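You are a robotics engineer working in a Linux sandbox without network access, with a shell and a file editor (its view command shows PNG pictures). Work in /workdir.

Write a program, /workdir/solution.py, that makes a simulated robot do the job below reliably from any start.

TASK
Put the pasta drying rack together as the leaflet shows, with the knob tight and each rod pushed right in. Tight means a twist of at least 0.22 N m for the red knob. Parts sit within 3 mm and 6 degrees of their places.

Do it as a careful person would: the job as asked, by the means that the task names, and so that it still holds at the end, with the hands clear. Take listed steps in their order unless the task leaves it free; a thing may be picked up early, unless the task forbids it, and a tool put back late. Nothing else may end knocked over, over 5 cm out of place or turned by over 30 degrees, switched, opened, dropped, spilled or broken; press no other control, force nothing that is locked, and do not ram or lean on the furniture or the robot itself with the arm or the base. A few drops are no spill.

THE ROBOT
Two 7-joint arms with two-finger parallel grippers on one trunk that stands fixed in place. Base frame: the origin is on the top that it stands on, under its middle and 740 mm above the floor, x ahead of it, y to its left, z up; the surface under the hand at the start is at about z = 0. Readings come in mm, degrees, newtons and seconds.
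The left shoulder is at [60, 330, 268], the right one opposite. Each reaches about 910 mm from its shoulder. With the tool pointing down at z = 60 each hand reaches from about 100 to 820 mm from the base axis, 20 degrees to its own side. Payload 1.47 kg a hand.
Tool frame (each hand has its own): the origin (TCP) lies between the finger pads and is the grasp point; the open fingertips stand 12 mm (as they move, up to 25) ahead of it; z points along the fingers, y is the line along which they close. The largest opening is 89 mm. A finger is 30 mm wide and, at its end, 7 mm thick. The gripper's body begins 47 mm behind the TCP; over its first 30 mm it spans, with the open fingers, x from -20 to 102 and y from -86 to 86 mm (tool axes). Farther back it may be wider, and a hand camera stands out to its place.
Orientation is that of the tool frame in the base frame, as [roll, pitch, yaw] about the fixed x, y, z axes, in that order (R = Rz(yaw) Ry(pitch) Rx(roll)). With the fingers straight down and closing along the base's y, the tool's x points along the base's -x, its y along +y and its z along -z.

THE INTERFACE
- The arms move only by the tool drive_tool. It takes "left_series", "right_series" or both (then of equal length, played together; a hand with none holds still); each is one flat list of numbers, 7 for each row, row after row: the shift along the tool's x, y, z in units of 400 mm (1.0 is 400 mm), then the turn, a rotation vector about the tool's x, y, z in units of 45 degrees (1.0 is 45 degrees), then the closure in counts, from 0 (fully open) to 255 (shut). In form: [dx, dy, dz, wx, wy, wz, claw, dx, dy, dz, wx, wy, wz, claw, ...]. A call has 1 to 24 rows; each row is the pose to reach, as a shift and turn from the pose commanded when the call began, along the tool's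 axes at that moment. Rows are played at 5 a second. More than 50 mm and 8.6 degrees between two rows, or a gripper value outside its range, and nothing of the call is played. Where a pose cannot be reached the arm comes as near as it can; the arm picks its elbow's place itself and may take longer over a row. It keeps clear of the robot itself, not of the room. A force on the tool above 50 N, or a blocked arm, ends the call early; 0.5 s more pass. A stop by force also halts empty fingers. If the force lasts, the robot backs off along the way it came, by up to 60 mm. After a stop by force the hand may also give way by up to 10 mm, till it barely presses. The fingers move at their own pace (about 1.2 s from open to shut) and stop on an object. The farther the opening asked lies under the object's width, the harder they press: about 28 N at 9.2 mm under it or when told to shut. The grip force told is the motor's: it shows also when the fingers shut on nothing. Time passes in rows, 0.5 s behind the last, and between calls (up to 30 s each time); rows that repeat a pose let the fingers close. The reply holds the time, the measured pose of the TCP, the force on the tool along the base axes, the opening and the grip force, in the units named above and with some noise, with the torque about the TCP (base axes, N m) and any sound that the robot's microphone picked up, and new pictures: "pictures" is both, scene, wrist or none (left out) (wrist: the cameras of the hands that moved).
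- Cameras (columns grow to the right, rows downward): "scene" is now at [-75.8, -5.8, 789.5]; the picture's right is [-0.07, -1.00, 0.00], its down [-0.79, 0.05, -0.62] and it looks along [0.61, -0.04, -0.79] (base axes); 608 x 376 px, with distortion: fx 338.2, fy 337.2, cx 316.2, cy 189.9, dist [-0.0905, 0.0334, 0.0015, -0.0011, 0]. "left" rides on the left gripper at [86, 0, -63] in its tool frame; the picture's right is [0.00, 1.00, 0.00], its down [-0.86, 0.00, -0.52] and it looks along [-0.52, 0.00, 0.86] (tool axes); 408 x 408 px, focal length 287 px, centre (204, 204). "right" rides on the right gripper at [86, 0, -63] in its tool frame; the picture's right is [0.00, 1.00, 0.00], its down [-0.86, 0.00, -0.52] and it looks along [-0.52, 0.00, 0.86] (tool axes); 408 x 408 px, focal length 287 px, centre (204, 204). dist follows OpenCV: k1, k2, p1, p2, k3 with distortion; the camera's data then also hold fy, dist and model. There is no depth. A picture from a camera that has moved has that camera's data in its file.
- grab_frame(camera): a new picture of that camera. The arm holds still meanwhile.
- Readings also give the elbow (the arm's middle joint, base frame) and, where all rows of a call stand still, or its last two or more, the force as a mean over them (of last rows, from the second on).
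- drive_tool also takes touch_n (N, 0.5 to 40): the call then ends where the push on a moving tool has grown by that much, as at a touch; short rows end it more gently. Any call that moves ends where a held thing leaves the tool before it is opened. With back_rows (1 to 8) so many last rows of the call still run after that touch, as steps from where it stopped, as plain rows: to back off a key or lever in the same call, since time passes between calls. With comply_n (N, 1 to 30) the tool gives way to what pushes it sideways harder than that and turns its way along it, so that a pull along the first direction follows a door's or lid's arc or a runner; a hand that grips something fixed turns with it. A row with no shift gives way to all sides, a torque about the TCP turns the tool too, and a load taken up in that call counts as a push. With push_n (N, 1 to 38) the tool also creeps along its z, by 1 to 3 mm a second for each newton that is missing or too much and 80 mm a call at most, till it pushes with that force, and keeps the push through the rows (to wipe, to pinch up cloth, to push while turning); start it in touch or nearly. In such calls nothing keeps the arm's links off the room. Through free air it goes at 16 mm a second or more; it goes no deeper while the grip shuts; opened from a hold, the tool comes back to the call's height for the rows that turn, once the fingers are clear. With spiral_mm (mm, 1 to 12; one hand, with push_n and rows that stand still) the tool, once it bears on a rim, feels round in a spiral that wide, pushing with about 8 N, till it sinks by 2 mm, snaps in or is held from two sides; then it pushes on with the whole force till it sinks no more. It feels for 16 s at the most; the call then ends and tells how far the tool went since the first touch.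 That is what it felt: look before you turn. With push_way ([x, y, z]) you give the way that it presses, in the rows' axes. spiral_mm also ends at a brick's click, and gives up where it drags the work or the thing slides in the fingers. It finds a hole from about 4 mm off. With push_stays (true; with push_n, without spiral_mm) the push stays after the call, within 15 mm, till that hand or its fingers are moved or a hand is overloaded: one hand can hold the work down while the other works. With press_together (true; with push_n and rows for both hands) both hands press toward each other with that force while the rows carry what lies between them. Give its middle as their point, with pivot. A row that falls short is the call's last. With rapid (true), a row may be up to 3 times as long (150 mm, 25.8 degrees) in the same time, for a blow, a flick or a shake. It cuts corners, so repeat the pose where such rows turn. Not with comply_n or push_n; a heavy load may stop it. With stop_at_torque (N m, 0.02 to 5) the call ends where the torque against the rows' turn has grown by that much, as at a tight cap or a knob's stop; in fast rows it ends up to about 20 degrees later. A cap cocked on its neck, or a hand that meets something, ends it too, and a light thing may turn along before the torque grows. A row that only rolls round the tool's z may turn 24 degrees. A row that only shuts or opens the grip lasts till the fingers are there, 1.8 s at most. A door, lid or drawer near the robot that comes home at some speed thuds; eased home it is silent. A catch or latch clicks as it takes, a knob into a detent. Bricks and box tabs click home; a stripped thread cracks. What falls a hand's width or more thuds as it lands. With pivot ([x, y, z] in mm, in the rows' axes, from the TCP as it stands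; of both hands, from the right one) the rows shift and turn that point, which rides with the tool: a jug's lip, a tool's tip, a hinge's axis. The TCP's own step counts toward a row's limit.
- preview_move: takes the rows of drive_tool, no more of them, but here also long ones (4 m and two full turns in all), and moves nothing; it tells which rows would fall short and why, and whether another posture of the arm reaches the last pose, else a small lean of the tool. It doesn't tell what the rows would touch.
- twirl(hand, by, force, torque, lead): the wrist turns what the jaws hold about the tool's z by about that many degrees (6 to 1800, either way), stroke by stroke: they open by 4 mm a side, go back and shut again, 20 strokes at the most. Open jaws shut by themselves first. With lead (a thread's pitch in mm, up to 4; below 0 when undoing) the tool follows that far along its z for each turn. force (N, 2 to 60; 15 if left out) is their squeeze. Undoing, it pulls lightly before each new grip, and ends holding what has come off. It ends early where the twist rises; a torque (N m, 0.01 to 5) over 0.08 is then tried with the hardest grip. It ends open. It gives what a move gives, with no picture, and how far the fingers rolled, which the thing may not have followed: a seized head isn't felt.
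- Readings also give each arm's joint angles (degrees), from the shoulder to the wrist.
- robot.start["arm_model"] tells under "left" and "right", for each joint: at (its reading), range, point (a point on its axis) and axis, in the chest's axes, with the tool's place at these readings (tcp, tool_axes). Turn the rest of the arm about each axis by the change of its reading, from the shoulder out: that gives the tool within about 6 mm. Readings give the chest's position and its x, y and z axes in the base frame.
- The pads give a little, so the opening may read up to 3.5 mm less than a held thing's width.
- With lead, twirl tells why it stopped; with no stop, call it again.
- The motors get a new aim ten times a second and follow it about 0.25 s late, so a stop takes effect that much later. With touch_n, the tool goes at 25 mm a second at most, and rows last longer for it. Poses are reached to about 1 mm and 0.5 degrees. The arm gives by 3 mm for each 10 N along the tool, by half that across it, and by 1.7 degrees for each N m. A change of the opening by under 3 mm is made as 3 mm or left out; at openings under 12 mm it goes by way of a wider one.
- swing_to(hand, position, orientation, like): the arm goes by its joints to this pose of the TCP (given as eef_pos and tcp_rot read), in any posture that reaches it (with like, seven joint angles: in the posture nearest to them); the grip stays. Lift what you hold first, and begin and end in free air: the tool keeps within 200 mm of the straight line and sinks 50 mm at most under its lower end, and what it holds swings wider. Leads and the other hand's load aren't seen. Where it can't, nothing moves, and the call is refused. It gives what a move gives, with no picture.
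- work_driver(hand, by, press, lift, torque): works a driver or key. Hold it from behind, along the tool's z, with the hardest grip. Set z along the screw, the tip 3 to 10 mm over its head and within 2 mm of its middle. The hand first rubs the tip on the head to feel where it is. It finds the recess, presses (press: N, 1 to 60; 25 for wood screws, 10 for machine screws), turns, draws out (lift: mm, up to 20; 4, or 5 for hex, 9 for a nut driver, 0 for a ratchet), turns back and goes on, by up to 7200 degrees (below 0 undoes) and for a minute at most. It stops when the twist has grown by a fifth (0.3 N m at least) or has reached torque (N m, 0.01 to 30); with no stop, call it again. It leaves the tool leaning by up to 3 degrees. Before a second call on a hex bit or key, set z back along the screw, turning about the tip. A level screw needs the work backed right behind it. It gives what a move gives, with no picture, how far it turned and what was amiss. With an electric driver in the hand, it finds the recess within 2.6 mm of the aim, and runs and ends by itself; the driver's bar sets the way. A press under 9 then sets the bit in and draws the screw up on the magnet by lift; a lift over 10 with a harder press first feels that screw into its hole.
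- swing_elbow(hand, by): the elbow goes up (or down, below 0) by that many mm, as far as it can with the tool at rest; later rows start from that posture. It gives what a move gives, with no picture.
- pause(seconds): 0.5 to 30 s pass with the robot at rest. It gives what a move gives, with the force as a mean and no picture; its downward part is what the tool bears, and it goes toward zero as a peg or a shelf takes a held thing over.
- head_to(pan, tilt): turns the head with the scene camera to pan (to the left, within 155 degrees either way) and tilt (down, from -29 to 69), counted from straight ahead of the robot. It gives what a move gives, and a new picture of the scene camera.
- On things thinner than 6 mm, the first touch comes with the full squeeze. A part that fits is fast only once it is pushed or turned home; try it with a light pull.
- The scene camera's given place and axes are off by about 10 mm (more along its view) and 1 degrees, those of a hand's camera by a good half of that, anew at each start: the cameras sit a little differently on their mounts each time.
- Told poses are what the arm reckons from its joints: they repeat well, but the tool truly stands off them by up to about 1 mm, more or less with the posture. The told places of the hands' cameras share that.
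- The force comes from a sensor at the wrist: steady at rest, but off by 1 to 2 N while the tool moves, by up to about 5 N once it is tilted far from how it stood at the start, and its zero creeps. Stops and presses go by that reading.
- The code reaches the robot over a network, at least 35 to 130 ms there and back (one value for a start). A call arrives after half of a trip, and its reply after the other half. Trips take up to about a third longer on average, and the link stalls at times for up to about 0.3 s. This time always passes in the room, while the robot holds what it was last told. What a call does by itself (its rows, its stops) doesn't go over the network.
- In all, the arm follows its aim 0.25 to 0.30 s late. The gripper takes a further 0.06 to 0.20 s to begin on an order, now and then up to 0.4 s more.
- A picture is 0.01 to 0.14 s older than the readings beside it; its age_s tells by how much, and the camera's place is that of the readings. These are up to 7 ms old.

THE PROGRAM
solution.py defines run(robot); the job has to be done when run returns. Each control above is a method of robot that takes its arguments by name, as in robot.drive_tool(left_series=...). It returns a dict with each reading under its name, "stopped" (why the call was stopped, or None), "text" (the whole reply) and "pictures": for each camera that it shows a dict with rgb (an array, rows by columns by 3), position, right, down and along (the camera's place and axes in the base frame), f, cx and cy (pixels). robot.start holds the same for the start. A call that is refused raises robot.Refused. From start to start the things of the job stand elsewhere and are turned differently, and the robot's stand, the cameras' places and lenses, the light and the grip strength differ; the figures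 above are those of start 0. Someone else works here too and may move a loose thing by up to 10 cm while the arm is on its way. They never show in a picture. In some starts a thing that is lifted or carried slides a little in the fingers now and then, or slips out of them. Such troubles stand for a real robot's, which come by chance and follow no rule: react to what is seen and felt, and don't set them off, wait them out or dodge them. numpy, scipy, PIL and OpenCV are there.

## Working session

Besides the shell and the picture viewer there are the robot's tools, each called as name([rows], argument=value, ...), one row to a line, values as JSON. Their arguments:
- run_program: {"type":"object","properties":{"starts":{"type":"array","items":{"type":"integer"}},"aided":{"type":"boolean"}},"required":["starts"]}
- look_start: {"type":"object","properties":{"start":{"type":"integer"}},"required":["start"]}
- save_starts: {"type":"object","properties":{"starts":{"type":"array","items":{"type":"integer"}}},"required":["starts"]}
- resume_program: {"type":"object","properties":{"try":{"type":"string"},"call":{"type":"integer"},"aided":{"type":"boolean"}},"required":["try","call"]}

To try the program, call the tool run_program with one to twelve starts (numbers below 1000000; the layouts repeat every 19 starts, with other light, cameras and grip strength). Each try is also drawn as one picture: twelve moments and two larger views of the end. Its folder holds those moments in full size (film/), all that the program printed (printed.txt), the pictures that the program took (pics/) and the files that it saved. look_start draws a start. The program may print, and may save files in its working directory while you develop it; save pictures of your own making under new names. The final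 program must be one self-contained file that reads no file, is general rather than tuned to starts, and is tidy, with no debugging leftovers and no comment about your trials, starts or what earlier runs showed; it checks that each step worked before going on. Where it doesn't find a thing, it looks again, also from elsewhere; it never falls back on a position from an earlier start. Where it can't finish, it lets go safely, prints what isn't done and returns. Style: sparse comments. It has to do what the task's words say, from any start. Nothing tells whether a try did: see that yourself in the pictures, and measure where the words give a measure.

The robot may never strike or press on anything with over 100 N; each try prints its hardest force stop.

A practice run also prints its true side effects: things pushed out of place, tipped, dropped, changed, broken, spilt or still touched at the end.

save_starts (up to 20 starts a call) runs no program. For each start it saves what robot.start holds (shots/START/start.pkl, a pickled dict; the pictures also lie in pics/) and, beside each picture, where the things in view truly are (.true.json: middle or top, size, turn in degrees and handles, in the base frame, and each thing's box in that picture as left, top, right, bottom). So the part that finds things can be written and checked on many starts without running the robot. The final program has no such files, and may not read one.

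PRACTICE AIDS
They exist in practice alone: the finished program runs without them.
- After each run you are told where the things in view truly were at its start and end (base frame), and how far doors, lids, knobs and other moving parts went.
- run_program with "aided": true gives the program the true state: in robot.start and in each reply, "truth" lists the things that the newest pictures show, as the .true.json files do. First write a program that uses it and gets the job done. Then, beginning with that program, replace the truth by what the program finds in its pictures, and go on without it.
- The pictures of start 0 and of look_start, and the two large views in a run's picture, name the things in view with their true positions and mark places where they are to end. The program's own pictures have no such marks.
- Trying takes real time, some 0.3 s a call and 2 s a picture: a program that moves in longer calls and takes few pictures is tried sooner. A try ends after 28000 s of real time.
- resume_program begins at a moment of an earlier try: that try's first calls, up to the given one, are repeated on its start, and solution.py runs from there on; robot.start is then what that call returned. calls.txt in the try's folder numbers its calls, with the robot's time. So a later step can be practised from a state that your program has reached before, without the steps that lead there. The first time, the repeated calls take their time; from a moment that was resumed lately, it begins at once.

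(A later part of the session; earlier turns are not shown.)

```bash
cd /workdir; cat src/i_handle.py
```

```text
# ---------------------------------------------------------------- taking and placing

HOVER = 65.0
IN_HAND, SLID = (1.5, 0.5, 1.5, 1.0, 2.5, 1.5), (5, 0.7, 5, 1.5, 9, 2)
Way = namedtuple('Way', 'cost grasp track lying')


class Handler(Survey):
    """Takes parts, carries them and feels them into their places."""

    @property
    def rack(self):
        """The mounted parts but for the rods, each after its base."""
        return [part for part in self.parts.values() if part.seat is not None and part not in self.rods]

    def reach_costs(self, arm, part, grasps, seats, away):
        """For each grasp, the least cost of holding the part at one of the seats and away from it."""
        tools = [seat @ g.T for g in grasps for seat in seats]
        room = arm.room(gripper_balls(grasps[0].width + 8, grasps[0].width), [part], [])
        costs = np.full(len(grasps), np.inf)
        for cost, k, _ in arm.postures([[shift(*away) @ T, T] for T in tools], np.zeros(len(tools)), room, 1.0, 0)[::-1]:
            costs[k // len(seats)] = cost
        return costs

    def ways_to_take(self, arm, part, seats, away):
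        """The ways of taking the part so that it can be brought to a seat, best first."""
        ways = []
        for kind in {(g.opening, g.width) for g in part.grasps}:
            picks = [(g, part.T @ flip) for g in part.grasps for flip in part.flips]
            picks = [(g, T) for g, T in picks if (g.opening, g.width) == kind and (T @ g.T)[2, 2] < -0.3]
            if not picks:
                continue
            routes = [[T @ g.T @ shift(z=-HOVER), T @ g.T, shift(z=40) @ T @ g.T] for g, T in picks]
            options = arm.postures(routes, [g.cost for g, _ in picks], arm.room(gripper_balls(*kind), [part], []), 1.0, 0.5)
            numbers = list(dict.fromkeys(k for _, k, _ in options))[:40]
            if numbers:
                later = dict(zip(numbers, self.reach_costs(arm, part, [picks[k][0] for k in numbers], seats, away)))
                ways += [Way(cost + later[k], picks[k][0], track, picks[k][1]) for cost, k, track in options if later.get(k, np.inf) < np.inf]
        return sorted(ways, key=lambda way: way.cost)

    def take(self, choices, seats, away):
        """Picks up a part by the best of the choices (arm, part). Returns the arm."""
        for arm in self.arms.values():
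            if arm.load:
                return arm
        plans = [(arm, part, self.ways_to_take(arm, part, seats, away)) for arm, part in choices]
        plans = [plan for plan in plans if plan[2]]
        if not plans:
            raise Failed(f'the {choices[0][1].name} cannot be reached')
        arm, part, ways = min(plans, key=lambda p: p[2][0].cost + np.linalg.norm(p[0].chain.shoulder - p[1].T[:3, 3]) / 100)
        arm.make_room(ways)
        arm.open_to(ways[0].grasp.opening)
        way = arm.follow(ways)
        grasp, part.T = way.grasp, way.lying
        if grasp.opening != ways[0].grasp.opening:
            arm.open_to(grasp.opening)
        score = locate([self.look(arm.hand)], part, (1.5, 1.5, 0.6, 1, 1, 2), self.bodies, tries=600)
        note(f'take {part.name}: {arm.hand} cost {way.cost:.1f} w{grasp.width} tilt {180 - lean(arm.T):.0f} seen {score:.2f}', gap(part.T, way.lying))  #DEV
        if score < 0.5:
            raise self.lose(part)
        goal = part.T @ grasp.T
        arm.drive(goal @ shift(z=-45))
        if arm.drive(goal, 5, touch_n=5) and apart(arm.T, goal)[0] > 2.5:
            note('touched on the way', gap(arm.T, goal))  #DEV
            arm.drive(goal @ shift(z=-HOVER))
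            raise self.lose(part)
        arm.open_to(0)
        part.origin, part.T, part.hand, part.held_width = part.T, inv(arm.T) @ part.T, arm.hand, grasp.width
        arm.check_hold()
        arm.slide(40 * EZ, 10)
        self.see_load(arm, [self.look(arm.hand)])
        return arm

    def see_load(self, arm, views):
        """Finds the held part in the fingers, where it may have slid. Returns the share of its edges found."""
        part, before, found = arm.load, arm.load.T, []
        for doubt, tries, toll in ((IN_HAND, 1000, 0), (SLID, 5000, 0.05)):
            part.T = before
            found.append((locate(views, part, doubt, self.bodies, tries=tries) - toll, part.T))
        score, part.T = max(found, key=lambda f: f[0])
        note(f' width {arm.width} in hand {found[0][0]:.2f} {found[1][0]:.2f}', gap(part.T, before))  #DEV
        return score

    def bring(self, arm, seats, heights):
        """Carries the part to above the seat that suits the arm best. Returns that seat's number and the postures."""
        routes = [[shift(z=z) @ seat @ inv(arm.load.T) for z in heights] for seat in seats]
        room = arm.room(gripper_balls(arm.width + 8, arm.width), other=[])
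        options = arm.postures(routes, np.zeros(len(routes)), room, -1.0)
        arm.make_room(options)
        return arm.follow(options)[1:]

    def put_down(self, arm, places):
        part = arm.load
        place = places[self.bring(arm, places, (45, 3))[0]]
        self.see_load(arm, [self.look(arm.hand)])
        if not arm.drive(shift(z=12) @ place @ inv(part.T), 6, touch_n=5):
            arm.slide(-18 * EZ, 2, touch_n=3)
        note(' put down', gap(part.at(self.tools), place))  #DEV
        arm.let_go()

    def blurs(self, arm, poses, track, spot, axis, also=()):
        """For each pose of this arm: how unsure the offset of the other hand's load from the axis would be left.

        The pictures from that pose, from the poses in `also` and from the other hand count."""
        holder, across = arm.other, np.eye(3) - np.outer(axis, axis)
        groups = [holder.load], [b for b in self.rack if np.linalg.norm(apply(b.T, b.shape.middle) - spot) < b.shape.radius + 50]
        tools = {**self.tools, holder.hand: holder.chain.tcp(track[1])[0]}

        def sharpness(hand, T):
            sight = Sight(HAND_LENS, T @ HAND_CAMERA, hand, {**tools, hand: T}, *self.screens(hand, {**tools, hand: T}, False))
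            return np.array([sum(sight.sharpness(b, self.bodies, spot) for b in group) for group in groups])

        known = sharpness(holder.hand, tools[holder.hand]) + sum(sharpness(arm.hand, T) for T in also) + 0.2 * np.eye(3)
        return [np.trace(across @ np.linalg.inv(known + sharpness(arm.hand, T)).sum(0)) for T in poses]

    def watch(self, arm, spot, track, axis=EZ, also=()):
        """Brings this arm's camera to where it best shows the other's load at the spot."""
        ways = [(d, a, t, roll) for d in (180, 250) for a in range(0, 360, 20) for t in (12, 30, 50, 70, 85) for roll in (0, 180)]
        poses = [gaze(spot, *way) for way in ways]
        arm.open_to(OPEN)
        options = arm.postures([[T] for T in poses], np.zeros(len(ways)), arm.room(other=track), 10, 0.3)[:300]
        numbers = list({option[1] for option in options})
        blur = dict(zip(numbers, self.blurs(arm, [poses[k] for k in numbers], track, spot, axis, also)))
        _, k, _ = arm.follow(sorted(options, key=lambda option: option[0] + 4 * np.log(blur[option[1]])))
        note(f' watch {ways[k]} blur {np.sqrt(blur[k]):.2f}')  #DEV

    def both(self, arm):
        return [self.look(arm.hand), self.look(arm.other.hand)]

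    def measure(self, views, extra=None):
        """Fits the rack, and any extra bodies (body: doubt), to the views. Returns the supports."""
        foot = self.rack[0]
        doubts = {**{part: part.play for part in self.rack}, **(extra or {})}
        slacks = [(0.25, 0.08)] + [(1.0, 0.15)] * (len(views) - 1)
        before = {b: b.T for b in doubts}  #DEV
        found = fit(views, doubts, self.bodies, slacks, (4, 3, 2, 2), {foot: upright(*foot.T[:3, 3], heading(foot.T[:3, 0]))})
        shares, visible = np.array([found[part] for part in self.rack]).T
        note(f'   {shares @ visible / max(visible.sum(), 1):.2f}/{visible.sum():.0f}:', ' '.join(f'{b.name[:4]} {found[b].share:.2f}' for b in doubts), *[gap(b.T, before[b]) for b in (self.rack[-1], *(extra or ()))][:3])  #DEV
        if shares @ visible <= 0.42 * visible.sum():
            raise Failed('the rack is not where it was')
        return found

    def line_up(self, arm, goal, earlier=()):
        """Brings the held part to the pose that `goal` gives for the rack as last seen, looking again after each move."""
        part, score = arm.load, 0
        for _ in range(5):
            views = [*self.both(arm), *earlier]
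            if support(views, part, self.bodies).share < max(score - 0.15, 0.3) or not score:
                if self.see_load(arm, views) < 0.3:
                    self.put_down(arm, [part.origin])
                    raise self.lose(part)
            score = self.measure(views, {part: IN_HAND})[part].share
            if apart(goal(), part.at(self.tools))[0] < 1.8:
                break
            arm.drive(goal() @ inv(part.T), 10)

    def feel_in(self, arm, mouth, point, depth, fit_within):
        """Dabs the held part round the pose where it begins to engage, along its z, till it sinks in by the depth."""
        goal, out = mouth @ inv(arm.load.T), mouth[:3, 2]
        point = apply(arm.load.T, point)
        places = np.mgrid[-3:3.1:0.2, -3:3.1:0.2].reshape(2, -1).T @ mouth[:3, :2].T
        belief = 1 / (1 + (places ** 2).sum(1) / 1.5) ** 2
        near = np.exp(-((places[:, None] - places) ** 2).sum(2) / 0.4)
        scale = fit_within / 0.6
        for _ in range(7):
            arm.settle(shift(*(scale * places[(near @ belief).argmax()] + 3 * out)) @ goal, out, point, fit_within / 2)
            if not arm.slide(-(3 + depth) * out, 1.4, touch_n=3):
                return True
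            missed = apply(arm.T, point) - apply(goal, point)
            note('  dab', missed, arm.force)  #DEV
            belief *= 1 - 0.9 * np.exp(-(np.cross(places - missed / scale, out) ** 2).sum(1) ** 2 / 0.2)
            arm.slide(max(3 - missed @ out, 3) * out)
        arm.slide(25 * out, 10)
        return False

    def team_up(self, arm, options, holds, costs, skip, sweeps=(0,)):
        """The arm goes to its best option that leaves the other a hold on the rack. Its wrist may roll by the sweeps.

        Returns the option's number and postures, and the other arm's options."""
        aide, post, plans = arm.other, self.parts['post'], []
        routes = [[post.T @ g.T @ shift(z=-HOVER), post.T @ g.T] for g in holds]
        tool = gripper_balls(holds[0].opening, holds[0].width)
        for cost, k, track in options:
            if len(plans) < 8 and sum(plan[1] == k for plan in plans) < 2:
                taken = [q + sweep * np.eye(7)[6] for q in track for sweep in sweeps]
                helps = aide.postures(routes, costs, aide.room(tool, skip, taken), 5, 0.3)
                if helps:
                    plans.append((cost + helps[0][0], k, track, helps))
        plans.sort(key=lambda plan: plan[0])
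        arm.make_room(plans)
        return arm.follow(plans)[1:]

    def take_hold(self, arm, options, holds, earlier):
        """Grips the rack by one of the holds. The earlier view helps to find it."""
        post = self.parts['post']
        arm.open_to(holds[0].opening)
        hold = holds[arm.follow(options)[1]]
        note(' team', arm.other.T[:3, 2], 'aide', arm.T[:3, 2], f'{heading(arm.T[:3, 0]):.0f}')  #DEV
        self.measure([self.look(arm.hand), earlier])
        stopped = arm.drive(post.T @ hold.T, 5, touch_n=4)
        if not stopped:
            arm.settle(post.T @ hold.T, -arm.T[:3, 2], within=0.5)
            arm.open_to(0)
        note(' hold', stopped, arm.width, arm.force)  #DEV
        if stopped or abs(arm.width - hold.width) > 4:
            arm.let_go()
            raise Failed('the rack could not be held')

    # -------- after a mishap

    def view_rack(self):
        free = [arm for arm in self.arms.values() if not arm.load]
        spot, views = apply(self.rack[0].T, (0, 0, 150 if len(self.rack) > 2 else 20)), []
        for arm, aside in zip(free * 2, (50, 50 if len(free) > 1 else 125)):
            views += self.look_at(arm, spot, 320, around(self.ahead - arm.chain.side * aside), (55, 40, 70))
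        return views

    def find_rack(self):
        """Looks at the rack from two sides, and searches for it if it has moved. Returns the views."""
        foot, old, views = self.rack[0], self.rack[0].T, self.view_rack()
        try:
            self.measure(views)
        except Failed:
            foot.T = old
            self.find_again(foot)
            foot.T = min((foot.T @ spin for spin in spins(4)), key=lambda T: apart(T, old)[1])
            views = self.view_rack()
            self.measure(views)
        return views

    def find_part(self, part, views):
        """Looks for a lost part in or over the seat that it was meant for, and on the table."""
        last, best = part.T, (0.45, None)
        if part.aim and np.linalg.norm((last - part.aim[0].T @ part.aim[1])[:3, 3]) < part.aim[2] + 70:
            base, seat, run = part.aim
            for z in np.arange(0, run + 4, 8):
                part.T = base.T @ seat @ shift(z=z)
                score = locate(views, part, (2, 2, 3, 3, 3, 3 if part in self.rods else 25), self.bodies, [(1, 0.15)] * len(views), 2000)
                best = max(best, (score, part.T), key=lambda b: b[0])
            note(f'{part.name} on the rack {best[0]:.2f}', *([] if best[1] is None else [gap(best[1], base.T @ seat)]))  #DEV
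        if best[0] < 0.68:
            try:
                part.T = last
                return self.find_again(part)
            except Failed:
                if best[1] is None:
                    raise
        part.T = best[1]
        self.add(part)

    def recover(self):
        for arm in self.arms.values():
            if not arm.load and arm.claw == 255:
                arm.let_go()
        views = self.find_rack() if self.rack else []
        for part in self.parts.values():
            if part not in self.bodies:
                self.find_part(part, views)
```

```bash
cd /workdir; cat src/j_build.py src/z_run.py
```

```text
# ---------------------------------------------------------------- the leaflet's steps

# Heights over the seat: where the part is clear of the rack, where its hole or tenon engages, where it is let go
# and up to where it counts as on. The play is how far it may sit off its seat.
Fit = namedtuple('Fit', 'part base seat clear entry drop proud play')
LOOSE = (0.35, 0.35, 0.3, 0.2, 0.2, 2.5)
STACK = [
    Fit('arched foot', 'notched foot', turn(EZ, 90), 12, 12, 0, 2.5, (0.5, 0.5, 0.2, 0.1, 0.1, 1)),
    Fit('post', 'arched foot', shift(z=1), 23, 23, 0, 2.5, (0.4, 0.4, 0.3, 0.3, 0.3, 2.5)),
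    Fit('pale hub', 'post', shift(z=160), 107.5, 91.3, 12, 2.5, LOOSE),
    Fit('collar', 'post', shift(z=198), 69.5, 53.3, 2, 2.5, LOOSE),
    Fit('dark hub', 'post', shift(z=214), 53.5, 37.3, 0, 2.5, LOOSE),
    Fit('washer', 'post', shift(z=252), 15.5, 15.5, 3.5, 2.5, LOOSE),
    Fit('knob', 'post', shift(z=254.5), 13, 13, 5, 9.5, (0.3, 0.3, 4, 0.5, 0.5, 3))]
# Where the rods belong, opposite ones in turn.
BORES = [(hub, turn(EZ, first + 90 * k) @ shift(HUB_R - BORE_DEPTH + ROD_HALF, 0, BORE_Z) @ turn(EY, 90))
         for hub, first in FIRST_BORE.items() for k in (0, 2, 1, 3)]
DROOP = shift(z=-65) @ turn(EY, 2) @ shift(z=65)
IN_BORE = (1.5, 2, 3, 1.5, 1, 0.01)
TWIST = 0.3


class Builder(Handler):
    """Puts the rack together."""

    def __init__(self, robot):
        super().__init__(robot)
        self.done, self.filled = set(), {}

    def either_arm(self, part):
        return [(arm, part) for arm in self.arms.values()]

    def choose_site(self):
        """Where on the table the crossed feet have most room, near the middle of both arms' reach."""
        foot = self.parts['notched foot']
        things = [b for b in self.bodies if b is not foot and b not in self.trays]
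        points = np.concatenate([apply(b.T, b.shape.skin) for b in things])
        tree = cKDTree(points[points[:, 2] < 60, :2])
        rim = np.array([(x, y, 0) for x in np.linspace(-110, 110, 9) for y in (-22, 0, 22)])
        rim = np.r_[rim, apply(turn(EZ, 90), rim)]
        centres = apply(self.leaflet.T, [(x, y, 0) for x in range(150, 270, 6) for y in range(-240, 240, 3)]) * [1, 1, 0]
        best = []
        for yaw in range(0, 90, 3):
            points = centres[:, None] + apply(turn(EZ, yaw), rim)
            free = tree.query(points[..., :2], distance_upper_bound=60)[0] - 15
            for tray in self.trays:
                free = np.minimum(free, (np.abs(apply(inv(tray.T), points)[..., :2]) - TRAY_HALF).max(-1))
            cost = 8 * np.exp(-free.min(1) / 6) + np.linalg.norm(centres - (475, 30, 0), axis=1) / 60
            best.append((cost.min(), upright(*centres[cost.argmin()], yaw)))
        note('site', min(best, key=lambda b: b[0])[1][:2, 3], heading(min(best, key=lambda b: b[0])[1][:3, 0]), min(b[0] for b in best))  #DEV
        return min(best, key=lambda b: b[0])[1]

    def set_foot(self):
        foot, site = self.parts['notched foot'], self.choose_site()
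        places = [site @ spin for spin in spins(4)]
        arm = self.take(self.either_arm(foot), places, 45 * EZ)
        self.put_down(arm, places)
        foot.T = upright(*foot.T[:2, 3], 0, heading(foot.T[:3, 0]))
        score = locate([self.look(arm.hand)], foot, (2, 2, 0.5, 0.05, 0.05, 2), self.bodies, tries=600)
        note(f' foot {score:.2f}', foot.T[:3, 3])  #DEV
        if score < 0.5:
            raise self.lose(foot)
        foot.seat, foot.play = np.eye(4), (1.5, 1.5, 0.3, 0.05, 0.05, 1)

    def sits(self, step):
        part = self.parts[step.part]
        off = inv(self.parts[step.base].T @ step.seat) @ part.T
        return not part.hand and np.hypot(*off[:2, 3]) < 2.5 and abs(off[2, 3]) < step.proud and lean(off) < 4

    def lower_on(self, step):
        """Sets a part on its base from above."""
        part, base = self.parts[step.part], self.parts[step.base]
        seats = [step.seat @ twin for twin in part.twins]
        arm = self.take(self.either_arm(part), [shift(z=step.drop) @ base.T @ s for s in seats], (step.clear + 40 - step.drop) * EZ)
        k, track = self.bring(arm, [base.T @ s for s in seats], (step.clear + 40, step.clear + 6, step.drop))

        def lifted(height):
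            return shift(z=height) @ base.T @ seats[k]

        self.watch(arm.other, apply(base.T @ step.seat, (0, 0, step.entry + 5)), track)
        for _ in range(2):
            self.line_up(arm, lambda: lifted(step.clear + 6))
            if self.feel_in(arm, lifted(step.entry), (0, 0, 0), 3.5, 0.6):
                break
        else:
            raise Failed(f'the {part.name} does not go on')
        arm.slide((step.drop + 2 - step.entry) * EZ, 2.5, touch_n=4)
        note(' down', bool(self.state['stopped']), gap(part.at(self.tools), lifted(0)), arm.force)  #DEV
        arm.let_go()
        if step.part != 'knob':
            part.T = lifted(0)
        if self.measure(self.both(arm), {part: (1, 1, 3, 2, 2, 3)})[part].share < 0.36:
            raise self.lose(part)

    def fit_part(self, number):
        step = STACK[number]
        part, base = self.parts[step.part], self.parts[step.base]
        part.aim = base, step.seat, step.clear
        if not self.sits(step):
            self.lower_on(step)
        note(' off', gap(inv(base.T @ step.seat) @ part.T, np.eye(4)))  #DEV
        if not self.sits(step):
            raise self.lose(part)
        part.mount(base, min((step.seat @ twin for twin in part.twins), key=lambda s: apart(base.T @ s, part.T)[1]))
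        part.play = step.play

    def tighten(self):
        """One hand holds the pale hub while the other screws the knob down."""
        knob, post = self.parts['knob'], self.parts['post']
        arm = min(self.arms.values(), key=lambda a: np.linalg.norm(a.chain.shoulder - knob.T[:3, 3]) + 100 * (a.hand == 'left'))

        def tools():
            return [post.T @ shift(z=knob.place[2, 3]) @ pinch((0, 0, 20), yaw, 0, 9, 34, 46).T for yaw in range(0, 360, 20)]

        arm.open_to(56)
        options = arm.postures([[T @ shift(z=-HOVER), T] for T in tools()], np.zeros(18), arm.room(skip=self.rack, other=[]), 5, 0.3)
        options.sort(key=lambda option: option[0] + abs(option[2][0][6]) / 40)
        k, _, helps = self.team_up(arm, options, SIDE_HOLDS, [g.cost for g in SIDE_HOLDS], [self.parts['pale hub']], range(0, 360, 30))
        self.take_hold(arm.other, helps, SIDE_HOLDS, self.look(arm.hand))
        self.measure(self.both(arm))
        if arm.drive(tools()[k], 5, touch_n=4):
            arm.let_go()
            raise Failed('the knob could not be gripped')
        arm.settle(tools()[k], EZ)
        arm.open_to(46)
        for _ in range(8):
            stopped = self.call('twirl', hand=arm.hand, by=900, force=15, torque=TWIST, lead=1.0)['stopped'] or ''
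            note(' twirl', stopped, self.state.get('fingers rolled'), f'{(arm.T - tools()[k])[2, 3]:.1f}', arm.width, arm.force)  #DEV
            if 'rose to the torque' in stopped:
                break
        arm.let_go()
        views, knob.place = self.both(arm), knob.seat
        locate(views, knob, knob.play, self.bodies)
        self.measure(views)
        note(' knob', gap(knob.place, knob.seat))  #DEV
        arm.other.let_go(-HOVER * arm.other.T[:3, 2])
        if 'rose to the torque' not in stopped or (knob.place - knob.seat)[2, 3] > 3:
            raise Failed('the knob does not get tight')
        knob.play = LOOSE

    def rod_choices(self):
        """The arm that is nearer to the rods leaves the other those it can reach."""
        loose = [rod for rod in self.rods if rod.seat is None]
        far = max(self.arms.values(), key=lambda a: np.linalg.norm(a.chain.shoulder - loose[0].T[:3, 3]))
        loose.sort(key=lambda rod: np.linalg.norm(far.chain.shoulder - rod.T[:3, 3]))
        return [(far, loose[0]), (far.other, loose[-1])]

    def insert(self, hub, bore):
        """One hand holds the rack by its top while the other slides a rod into the bore."""
        post, seats, out = self.parts['post'], [bore @ spin for spin in spins(12)], (hub.T @ bore)[:3, 2]
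        arm = self.take(self.rod_choices(), [hub.T @ s for s in seats], 55 * out)
        rod, aide, mouth = arm.load, arm.other, apply(hub.T @ bore, (0, 0, -50))
        rod.aim = hub, bore @ DROOP, BORE_DEPTH - 6
        tools = [hub.T @ s @ inv(rod.T) for s in seats]
        routes = [[shift(*55 * out) @ T, shift(*28 * out) @ T, T, T @ shift(z=-50)] for T in tools]
        options = arm.postures(routes, [1.5 * (1 + T[2, 2]) for T in tools], arm.room(gripper_balls(24, 10), other=[]), 5, 0.3)
        if not options:
            self.put_down(arm, [rod.origin])
            raise self.lose(rod)
        costs = [g.cost for g in TOP_HOLDS] + 2 * np.log(self.blurs(aide, [post.T @ g.T for g in TOP_HOLDS], options[0][2], mouth, out))
        k, track, helps = self.team_up(arm, options, TOP_HOLDS, costs, [*self.rack, *self.filled.values(), rod])
        self.watch(aide, mouth, track, out, [post.T @ TOP_HOLDS[helps[0][1]].T])
        views = self.both(arm)
        self.see_load(arm, views)
        self.measure(views, {rod: IN_HAND})
        self.take_hold(aide, helps, TOP_HOLDS, views[1])

        def drawn(length):
            return hub.T @ seats[k] @ shift(z=length)

        self.line_up(arm, lambda: drawn(BORE_DEPTH + 7), views[1:])
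        if not self.feel_in(arm, drawn(BORE_DEPTH), (0, 0, -ROD_HALF), 11, 1.3):
            raise Failed('a rod does not go in')
        arm.slide(-20 * out, 1.4, touch_n=4)
        note(' in', bool(self.state['stopped']), (inv(drawn(0)) @ rod.at(self.tools))[:3, 3])  #DEV
        arm.let_go()
        rod.T = hub.T @ bore @ DROOP
        found = self.measure(self.both(arm), {rod: (2, 2, 1.5, 1, 1, 1.5)})
        aide.let_go()
        if found[rod].share < 0.4:
            raise self.lose(rod)
        return rod

    def fit_rod(self, number):
        hub, bore = self.parts[BORES[number][0]], BORES[number][1]
        tips = {rod: apply(inv(hub.T @ bore) @ rod.T, (0, 0, -ROD_HALF)) + ROD_HALF * EZ for rod in self.rods if not rod.hand}
        rod = next((r for r, tip in tips.items() if np.hypot(*tip[:2]) < 4 and abs(tip[2]) < BORE_DEPTH - 4), None) or self.insert(hub, bore)
        rod.mount(hub, bore @ DROOP)
        note(' sits', gap(inv(bore) @ rod.place, np.eye(4)))  #DEV
        self.filled[number] = rod

    def pressing(self, rod):
        """The way out along a rod, how far it stands proud, and tool poses with the edge of the shut fingers at its end."""
        home = rod.base.T @ rod.seat
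        out, end = unit(home[:3, 2] * [1, 1, 0]), apply(rod.T, ROD_HALF * EZ)
        poses = [shift(*end) @ turn(out, roll) @ grip(15 * out, heading(out) + side, 0, 14, 0, 0).T for side in (0, 180) for roll in (0, 25, -25)]
        return out, (end - apply(home, ROD_HALF * EZ)) @ out, poses

    def press_home(self, number):
        """Both hands push two opposite rods to the bottom of their bores at once."""
        pair, arms, chosen = [self.filled[number - 1], self.filled[number]], list(self.arms.values()), {}

        def options(arm, rod, other):
            out, _, poses = self.pressing(rod)
            routes = [[shift(*(12 * out + 45 * EZ)) @ T, shift(*12 * out) @ T, shift(*-10 * out) @ T] for T in poses]
            return arm.postures(routes, [0, 1, 1] * 2, arm.room(gripper_balls(0), [rod], other), 5, 0.3)

        def cost(rods):
            return sum(min((option[0] for option in options(arm, rod, [])), default=99) for arm, rod in zip(arms, rods))

        pair = min(pair, pair[::-1], key=cost)
        for arm, rod, other in zip(arms, pair, ([], None)):
            arm.open_to(0)
            ways = options(arm, rod, other)
            if other is not None:
                arm.make_room(ways)
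            chosen[arm] = arm.follow(ways)[1]
        found = self.measure(self.both(arms[0]), dict.fromkeys(pair, IN_BORE))
        self.check_rods(found)
        outs, ways = {}, {}
        for arm, rod in zip(arms, pair):
            outs[arm], proud, poses = self.pressing(rod)
            ways[arm] = -(18 + proud) * outs[arm]
            if arm.drive(shift(*8 * outs[arm]) @ poses[chosen[arm]], 5, touch_n=4):
                raise Failed('the way to the end of a rod is blocked')
        stopped = self.slide_both(ways, 1.4, touch_n=6)
        span = sum(apply(arm.T, (0, 0, finger_tip(0) - 14)) @ outs[arm] for arm in arms)
        note(f' pressed {bool(stopped)} span {span:.1f}', [f'{(ways[a] @ -outs[a] - 18):.1f}' for a in arms], chosen.values(), [a.force for a in arms])  #DEV
        self.slide_both({arm: 12 * out for arm, out in outs.items()}, 3)
        self.slide_both({arm: 45 * EZ for arm in arms}, 15)
        for arm, rod in zip(arms, pair):
            arm.open_to(OPEN)
            rod.place = rod.place @ shift(z=-(inv(rod.seat) @ rod.place)[2, 3])
        if not stopped or span > 2 * (HUB_R - BORE_DEPTH + 2 * ROD_HALF + 15) + 7:
            raise Failed('two rods do not go right in')

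    def check_rods(self, found):
        """A rod that is gone from its bore has to be put in again."""
        for number, rod in self.filled.items():
            if rod in found and found[rod].visible > 15 and found[rod].share < 0.3:
                rod.place, rod.base, rod.seat = rod.T, None, None
                self.done -= {(self.fit_rod, number), (self.press_home, number | 1)}
                del self.filled[number]
                raise self.lose(rod)

    def inspect(self):
        views = self.find_rack()
        self.check_rods(self.measure(views, dict.fromkeys(self.rods, IN_BORE)))
        note(' final', np.array([(inv(rod.seat) @ rod.place)[2, 3] for rod in self.filled.values()]))  #DEV
        for number, rod in self.filled.items():
            if (inv(rod.seat) @ rod.place)[2, 3] > 2.5:
                self.done.discard((self.press_home, number | 1))
                raise Failed('a rod stands proud')

    def pending(self):
        """The steps that are not done, in the leaflet's order: name, and method with arguments."""
        steps = [('finding the parts', (self.survey,)), ('placing the notched foot', (self.set_foot,))]
        steps += [(f'fitting the {step.part}', (self.fit_part, k)) for k, step in enumerate(STACK)]
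        steps.append(('tightening the knob', (self.tighten,)))
        for k in range(len(BORES)):
            steps.append((f'putting in rod {k + 1}', (self.fit_rod, k)))
            if k % 2:
                steps.append((f'pushing rods {k} and {k + 1} right in', (self.press_home, k)))
        steps.append(('the last check', (self.inspect,)))
        return [step for step in steps if step[1] not in self.done]

    def build(self):
        """Does the steps in turn. After a mishap it looks round and tries again, a little differently."""
        mishaps, troubled = Counter(), False
        while self.pending():
            name, step = self.pending()[0]
            self.dither = 1.5 * mishaps[name]
            begin(self, name)  #DEV
            try:
                if (self.survey,) in self.done and (troubled or not set(self.parts.values()) <= set(self.bodies)):
                    self.recover()
                troubled = False
                step[0](*step[1:])
                self.done.add(step)
            except (Failed, self.robot.Refused):
                mishap_note(self)  #DEV
                mishaps[name] += 1
                troubled = True
                if mishaps[name] > 5:
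                    raise

    def clear_away(self):
        """Sets down what is still held and takes both hands away from the rack."""
        troubles, self.dither = (Failed, self.robot.Refused), 0.0
        for arm in self.arms.values():
            with suppress(*troubles):
                if not arm.load and arm.claw == 255:
                    arm.let_go()
        for arm in self.arms.values():
            with suppress(*troubles):
                if arm.load:
                    self.put_down(arm, [arm.load.origin])
            with suppress(*troubles):
                if arm.load:
                    arm.slide(-arm.T[2, 3] * EZ, 5, touch_n=3)
                    arm.let_go()
            with suppress(*troubles):
                arm.park()
def run(robot):
    job = Builder(robot)
    job = dev_job(job)  #DEV
    try:
        job.build()
        print('The rack is together, with the knob tight and all eight rods pushed in.')
    except (Failed, robot.Refused) as reason:
        print(f'Stopped, because {reason}. Not done: {", ".join(name for name, _ in job.pending())}.')
    finally:
        job.clear_away()
```

```bash
cd /workdir; cat src/b_shapes.py
```

```text
# ---------------------------------------------------------------- the parts' shapes

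TRAY_Z, TRAY_HALF = 10.0, (165.0, 175.0)
FOOT_H, POST_SEAT, POST_SHOULDER, SHAFT_TOP, STUD_TOP = 24.0, 23.0, 160.0, 251.3, 267.5
HUB_R, HUB_H, BORE_Z, BORE_DEPTH, COLLAR_H, WASHER_H, ROD_HALF = 36.0, 38.0, 13.7, 22.0, 16.0, 2.5, 75.0
FIRST_BORE = {'pale hub': 0, 'dark hub': 45}
ROD_ROW = 38.0 * (np.arange(8) - 3.5)
KNOB_HEAD = [(10.5, 9.5), (16, 15.5), (17, 25), (13.5, 30), (6, 32)]


class Shape:
    """Edges to look for, convex solids that hide things, and surface points to keep clear of."""

    def __init__(self):
        self.edges, self.drums, self.rounds, self.solids, self.skin = [], [], [], [], []

    def line(self, a, b, weight=1.0, spacing=4.0):
        a, b = np.array(a, float), np.array(b, float)
        n = max(3, round(np.linalg.norm(b - a) / spacing))
        along = ((np.arange(n) + 1) / (n + 1))[:, None]
        self.edges.append((a + along * (b - a), np.tile(unit(b - a), (n, 1)), np.full(n, weight)))

    def loop(self, corners, weight=1.0, spacing=4.0):
        for a, b in zip(np.roll(corners, 1, 0), corners):
            self.line(a, b, weight, spacing)

    def square(self, half, z, weight=1.0):
        self.loop([(half, half, z), (-half, half, z), (-half, -half, z), (half, -half, z)], weight, 2.4)

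    def ring(self, radius, T, weight=1.0, n=32):
        out = circle(n)
        self.edges.append((apply(T, out * radius), np.cross(EZ, out) @ T[:3, :3].T, np.full(n, weight)))

    def prism(self, outline, y0, y1, spacing=5.0):
        """A convex outline in x and z, drawn out along y."""
        outline = np.array(outline, float)
        sides = np.roll(outline, -1, 0) - outline
        normals = np.c_[sides[:, 1], -sides[:, 0]] / np.linalg.norm(sides, axis=1)[:, None]
        normals *= np.sign(((outline - outline.mean(0)) * normals).sum(1))[:, None]
        faces = np.c_[normals[:, 0], np.zeros(len(sides)), normals[:, 1], (normals * outline).sum(1)]
        self.solids.append(np.r_[faces, [[0, 1, 0, y1], [0, -1, 0, -y0]]])
        for corner, side in zip(outline, sides):
            for x, z in np.linspace(corner, corner + side, int(np.linalg.norm(side) / spacing) + 1, False):
                self.skin += [(x, y, z) for y in np.linspace(y0, y1, int((y1 - y0) / spacing) + 2)]

    def box(self, xs, ys, zs):
        self.prism([(xs[0], zs[0]), (xs[1], zs[0]), (xs[1], zs[1]), (xs[0], zs[1])], *ys)

    def drum(self, radius, z0, z1, weight=1.0, top=None):
        """A cylinder, or a cone if its top radius differs."""
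        top = radius if top is None else top
        slope = (top - radius) / (z1 - z0)
        faces = np.c_[circle(16)[:, :2], np.full(16, -slope), np.full(16, 0.985 * radius - slope * z0)]
        self.solids.append(np.r_[faces / np.hypot(1, slope), [[0, 0, 1, z1], [0, 0, -1, -z0]]])
        for r, z in np.linspace((radius, z0), (top, z1), int((z1 - z0) / 6) + 2):
            self.skin += list(circle(int(r) + 3) * r + z * EZ)
        for r in np.arange(top - 6, 0, -6):
            self.skin += list(circle(int(r) + 3) * r + z1 * EZ)
        if weight:
            self.drums.append((radius, z0, z1, weight))

    def rounded(self, profile, n):
        """A smooth convex body of revolution: only its outline shows."""
        self.rounds.append((np.concatenate([circle(40) * r + z * EZ for r, z in profile]), n))
        for (r0, z0), (r1, z1) in zip(profile, profile[1:]):
            self.drum(r0, z0, z1, 0, r1)

    def samples(self, eye):
        """Points, directions, weights and edge numbers of all edges, as seen from the eye."""
        edges = list(self.edges)
        for radius, z0, z1, weight in self.drums:
            reach = np.hypot(*eye[:2])
            if reach > radius:
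                z = np.linspace(z0, z1, max(3, round((z1 - z0) / 4)) + 2)[1:-1]
                for sign in (1, -1):
                    a = np.arctan2(eye[1], eye[0]) + sign * np.arccos(radius / reach)
                    points = np.c_[np.tile([radius * np.cos(a), radius * np.sin(a)], (len(z), 1)), z]
                    edges.append((points, np.tile(EZ, (len(z), 1)), np.full(len(z), weight)))
        edges += [outline(points, eye, n) for points, n in self.rounds]
        number = np.concatenate([np.full(len(e[2]), k) for k, e in enumerate(edges)])
        return (*(np.concatenate(column) for column in zip(*edges)), number)

    def hides(self, points, eye, shrink=0.35):
        hidden = np.zeros(len(points), bool)
        for faces in self.solids:
            a = points @ faces[:, :3].T - faces[:, 3] + shrink
            b = faces[:, :3] @ eye - faces[:, 3] + shrink
            cross = a / (a - b + 1e-12)
            enter = np.where(a > 0, np.where(b > 0, 2, cross), 0).max(1)
            hidden |= enter < np.where((a <= 0) & (b > 0), cross, 1).min(1)
        return hidden

    def done(self):
        self.skin = np.array(self.skin)
        self.middle = (self.skin.min(0) + self.skin.max(0)) / 2
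        self.radius = np.linalg.norm(self.skin - self.middle, axis=1).max()
        return self


def circle(n):
    a = np.arange(n) * 2 * np.pi / n
    return np.c_[np.cos(a), np.sin(a), np.zeros(n)]


def outline(points, eye, n):
    """Evenly spread samples of a convex body's outline."""
    rays = points - eye
    rays /= np.linalg.norm(rays, axis=1)[:, None]
    flat = rays @ np.linalg.svd(rays.mean(0)[None])[2].T
    flat = flat[:, 1:] / np.abs(flat[:, :1])
    hull = cv2.convexHull(1e3 * flat.astype(np.float32), returnPoints=False)[:, 0]
    hull = np.r_[hull, hull[0]]
    length = np.r_[0, np.cumsum(np.minimum(np.linalg.norm(np.diff(flat[hull], axis=0), axis=1), 0.4))]
    at = (np.arange(n) + 0.5) * length[-1] / n
    k = np.searchsorted(length, at) - 1
    a, b = points[hull[k]], points[hull[k + 1]]
    share = ((at - length[k]) / (length[k + 1] - length[k]))[:, None]
    return a + share * (b - a), (b - a) / np.linalg.norm(b - a, axis=1)[:, None], np.ones(n)


def foot_shape(notch_up):
    s = Shape()
    notch = [(23, 24), (23, 12), (-23, 12), (-23, 24)] if notch_up else []
    arch = [] if notch_up else [(-23, 0), (-23, 12), (23, 12), (23, 0)]
    side = [(-110, 0), *arch, (110, 0), (110, 14), (85, 24), *notch, (-85, 24), (-110, 14)]
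    for (x0, z0), (x1, z1) in zip(np.roll(side, 1, 0), side):
        for y in (-22, 22):
            s.line((x0, y, z0), (x1, y, z1), 0.3 if z0 == z1 == 0 else 1.0, 6)
        s.line((x1, -22, z1), (x1, 22, z1), 0.3 if z1 == 0 or abs(x1) == 85 else 1.0, 5)
    s.square(8.22, 12 if notch_up else 24)
    for k in (1, -1):
        s.prism([(23 * k, 0), (110 * k, 0), (110 * k, 14), (85 * k, 24), (23 * k, 24)], -22, 22)
    s.box((-25, 25), (-22, 22), (0, 12) if notch_up else (12, 24))
    return s.done()


def post_shape():
    s = Shape()
    for z0, z1, end in ((0, POST_SEAT, 0), (POST_SHOULDER, SHAFT_TOP, SHAFT_TOP)):
        for x, y in ((1, 1), (-1, 1), (-1, -1), (1, -1)):
            s.line((7.6 * x, 7.6 * y, z0), (7.6 * x, 7.6 * y, z1))
        s.square(7.6, end)
    s.box((-7.6, 7.6), (-7.6, 7.6), (0, SHAFT_TOP))
    s.ring(16, shift(z=POST_SEAT))
    s.ring(16, shift(z=POST_SHOULDER))
    s.drum(16, POST_SEAT, POST_SEAT + 9)
    s.drum(16, POST_SEAT + 8, POST_SEAT + 18, 0, 13)
    s.drum(13.1, POST_SEAT + 17, POST_SHOULDER - 17)
    s.drum(13, POST_SHOULDER - 18, POST_SHOULDER - 8, 0, 16)
    s.drum(16, POST_SHOULDER - 9, POST_SHOULDER)
    s.drum(3.5, SHAFT_TOP - 1, STUD_TOP - 1)
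    s.ring(2.6, shift(z=STUD_TOP), 0.5, 12)
    return s.done()


def hub_shape(first_bore):
    s = Shape()
    s.ring(HUB_R, shift(), 0.4, 48)
    s.ring(HUB_R, shift(z=25.9), 1.0, 48)
    s.ring(17, shift(z=25.9), 0.3)
    s.ring(17, shift(z=HUB_H))
    s.square(8.15, HUB_H)
    s.drum(HUB_R, 0, 25.9)
    s.drum(17, 25, HUB_H)
    for k in range(4):
        s.ring(5.15, turn(EZ, first_bore + 90 * k) @ shift(HUB_R - 0.2, 0, BORE_Z) @ turn(EY, 90), 1.0, 16)
    return s.done()


def collar_shape():
    s = Shape()
    s.ring(16.9, shift(), 0.5)
    s.ring(16.9, shift(z=COLLAR_H))
    s.square(8.3, COLLAR_H)
    s.square(8.3, 0)
    s.drum(16.9, 0, COLLAR_H)
    return s.done()


def washer_shape():
    s = Shape()
    for z in (0, WASHER_H):
        s.ring(17, shift(z=z), 1.0 if z else 0.5, 40)
        s.ring(4.1, shift(z=z), 1.0, 16)
    s.drum(17, 0, WASHER_H, 0)
    return s.done()


def knob_shape():
    s = Shape()
    s.ring(11.2, shift(), 1.0, 24)
    s.drum(11, 0, 7)
    s.drum(10, 6, 11, 0)
    s.rounded(KNOB_HEAD, 48)
    return s.done()


def rod_shape():
    s = Shape()
    s.rounded([(3.5, -ROD_HALF), (5, 2.5 - ROD_HALF), (5, ROD_HALF - 2.5), (3.5, ROD_HALF)], 80)
    return s.done()


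def row_shape():
    """The eight rods side by side on their two rails."""
    s = Shape()
    for y in ROD_ROW:
        s.loop([(-ROD_HALF, y - 5, 27), (ROD_HALF, y - 5, 27), (ROD_HALF, y + 5, 27), (-ROD_HALF, y + 5, 27)], 1.0, 12)
    for x in (-46, -38, 38, 46):
        for y in ROD_ROW[1:]:
            s.line((x, y - 30, 22), (x, y - 8, 22), 1.0, 12)
    s.box((-46, 46), (ROD_ROW[0], ROD_ROW[-1]), (TRAY_Z, 11))
    return s.done()


def tray_shape():
    s = Shape()
    x, y = TRAY_HALF
    for k in (1, -1):
        s.line((k * x, 12 - y, TRAY_Z), (k * x, y - 12, TRAY_Z), 1.0, 12)
        s.line((12 - x, k * y, TRAY_Z), (x - 12, k * y, TRAY_Z), 1.0, 12)
    s.prism([(-x, 0), (x, 0), (x, TRAY_Z), (-x, TRAY_Z)], -y, y, 8)
    return s.done()


def props_shape(places, half_width, half_length, height):
    """Blocks on a tray, at these places along x, that carry a part."""
    s = Shape()
    for x in places:
        s.box((x - half_width, x + half_width), (-half_length, half_length), (TRAY_Z, height))
    return s.done()


def leaflet_shape():
    s = Shape()
    s.loop([(0, 215, 1), (0, -215, 1), (-155, -215, 255), (-155, 215, 255)], 1.0, 16)
    s.loop([(0, 215, 2), (-195, 215, 2), (-195, -215, 2), (0, -215, 2)], 1.0, 16)
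    s.prism([(0, 0), (-155, 255), (-158, 253), (-4, 0)], -215, 215, 10)
    s.prism([(0, 0), (0, 2), (-195, 2), (-195, 0)], -215, 215, 30)
    return s.done()


def finger_tip(width):
    """How far the fingertips stand ahead of the TCP at this opening."""
    return float(np.interp(width, [0, 19, 37, 54, 72, 89], [24.6, 25.2, 24.7, 22.5, 18.6, 12.7]))


def finger_shape(width):
    s = Shape()
    tip = finger_tip(width)
    for half, inner, outer, back, front in ((16, 0, 7.5, 50, -0.3), (13, 4, 14.5, 50, 13), (16, 0, 24, 90, 44)):
        for k in (1, -1):
            ys = sorted([k * (width / 2 + inner), k * (width / 2 + outer)])
            s.prism([(-half, tip - back), (half, tip - back), (half, tip - front), (-half, tip - front)], *ys, 50)
    return s.done()


class Body:
    """A thing: T is its pose in the base frame, or in the tool frame of the hand that holds it.

    Once mounted, it moves with its `base`, in whose frame it stands at `place` and belongs at `seat`."""

    def __init__(self, name, shape, T=None):
        self.name, self.shape, self.place = name, shape, T
        self.hand = self.base = self.seat = None

    @property
    def T(self):
        return self.place if self.base is None else self.base.T @ self.place

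    @T.setter
    def T(self, T):
        self.place = T if self.base is None else inv(self.base.T) @ T

    def at(self, tools):
        return self.T if self.hand is None else tools[self.hand] @ self.T

    def mount(self, base, seat):
        T, self.base, self.seat = self.T, base, seat
        self.T = T
```

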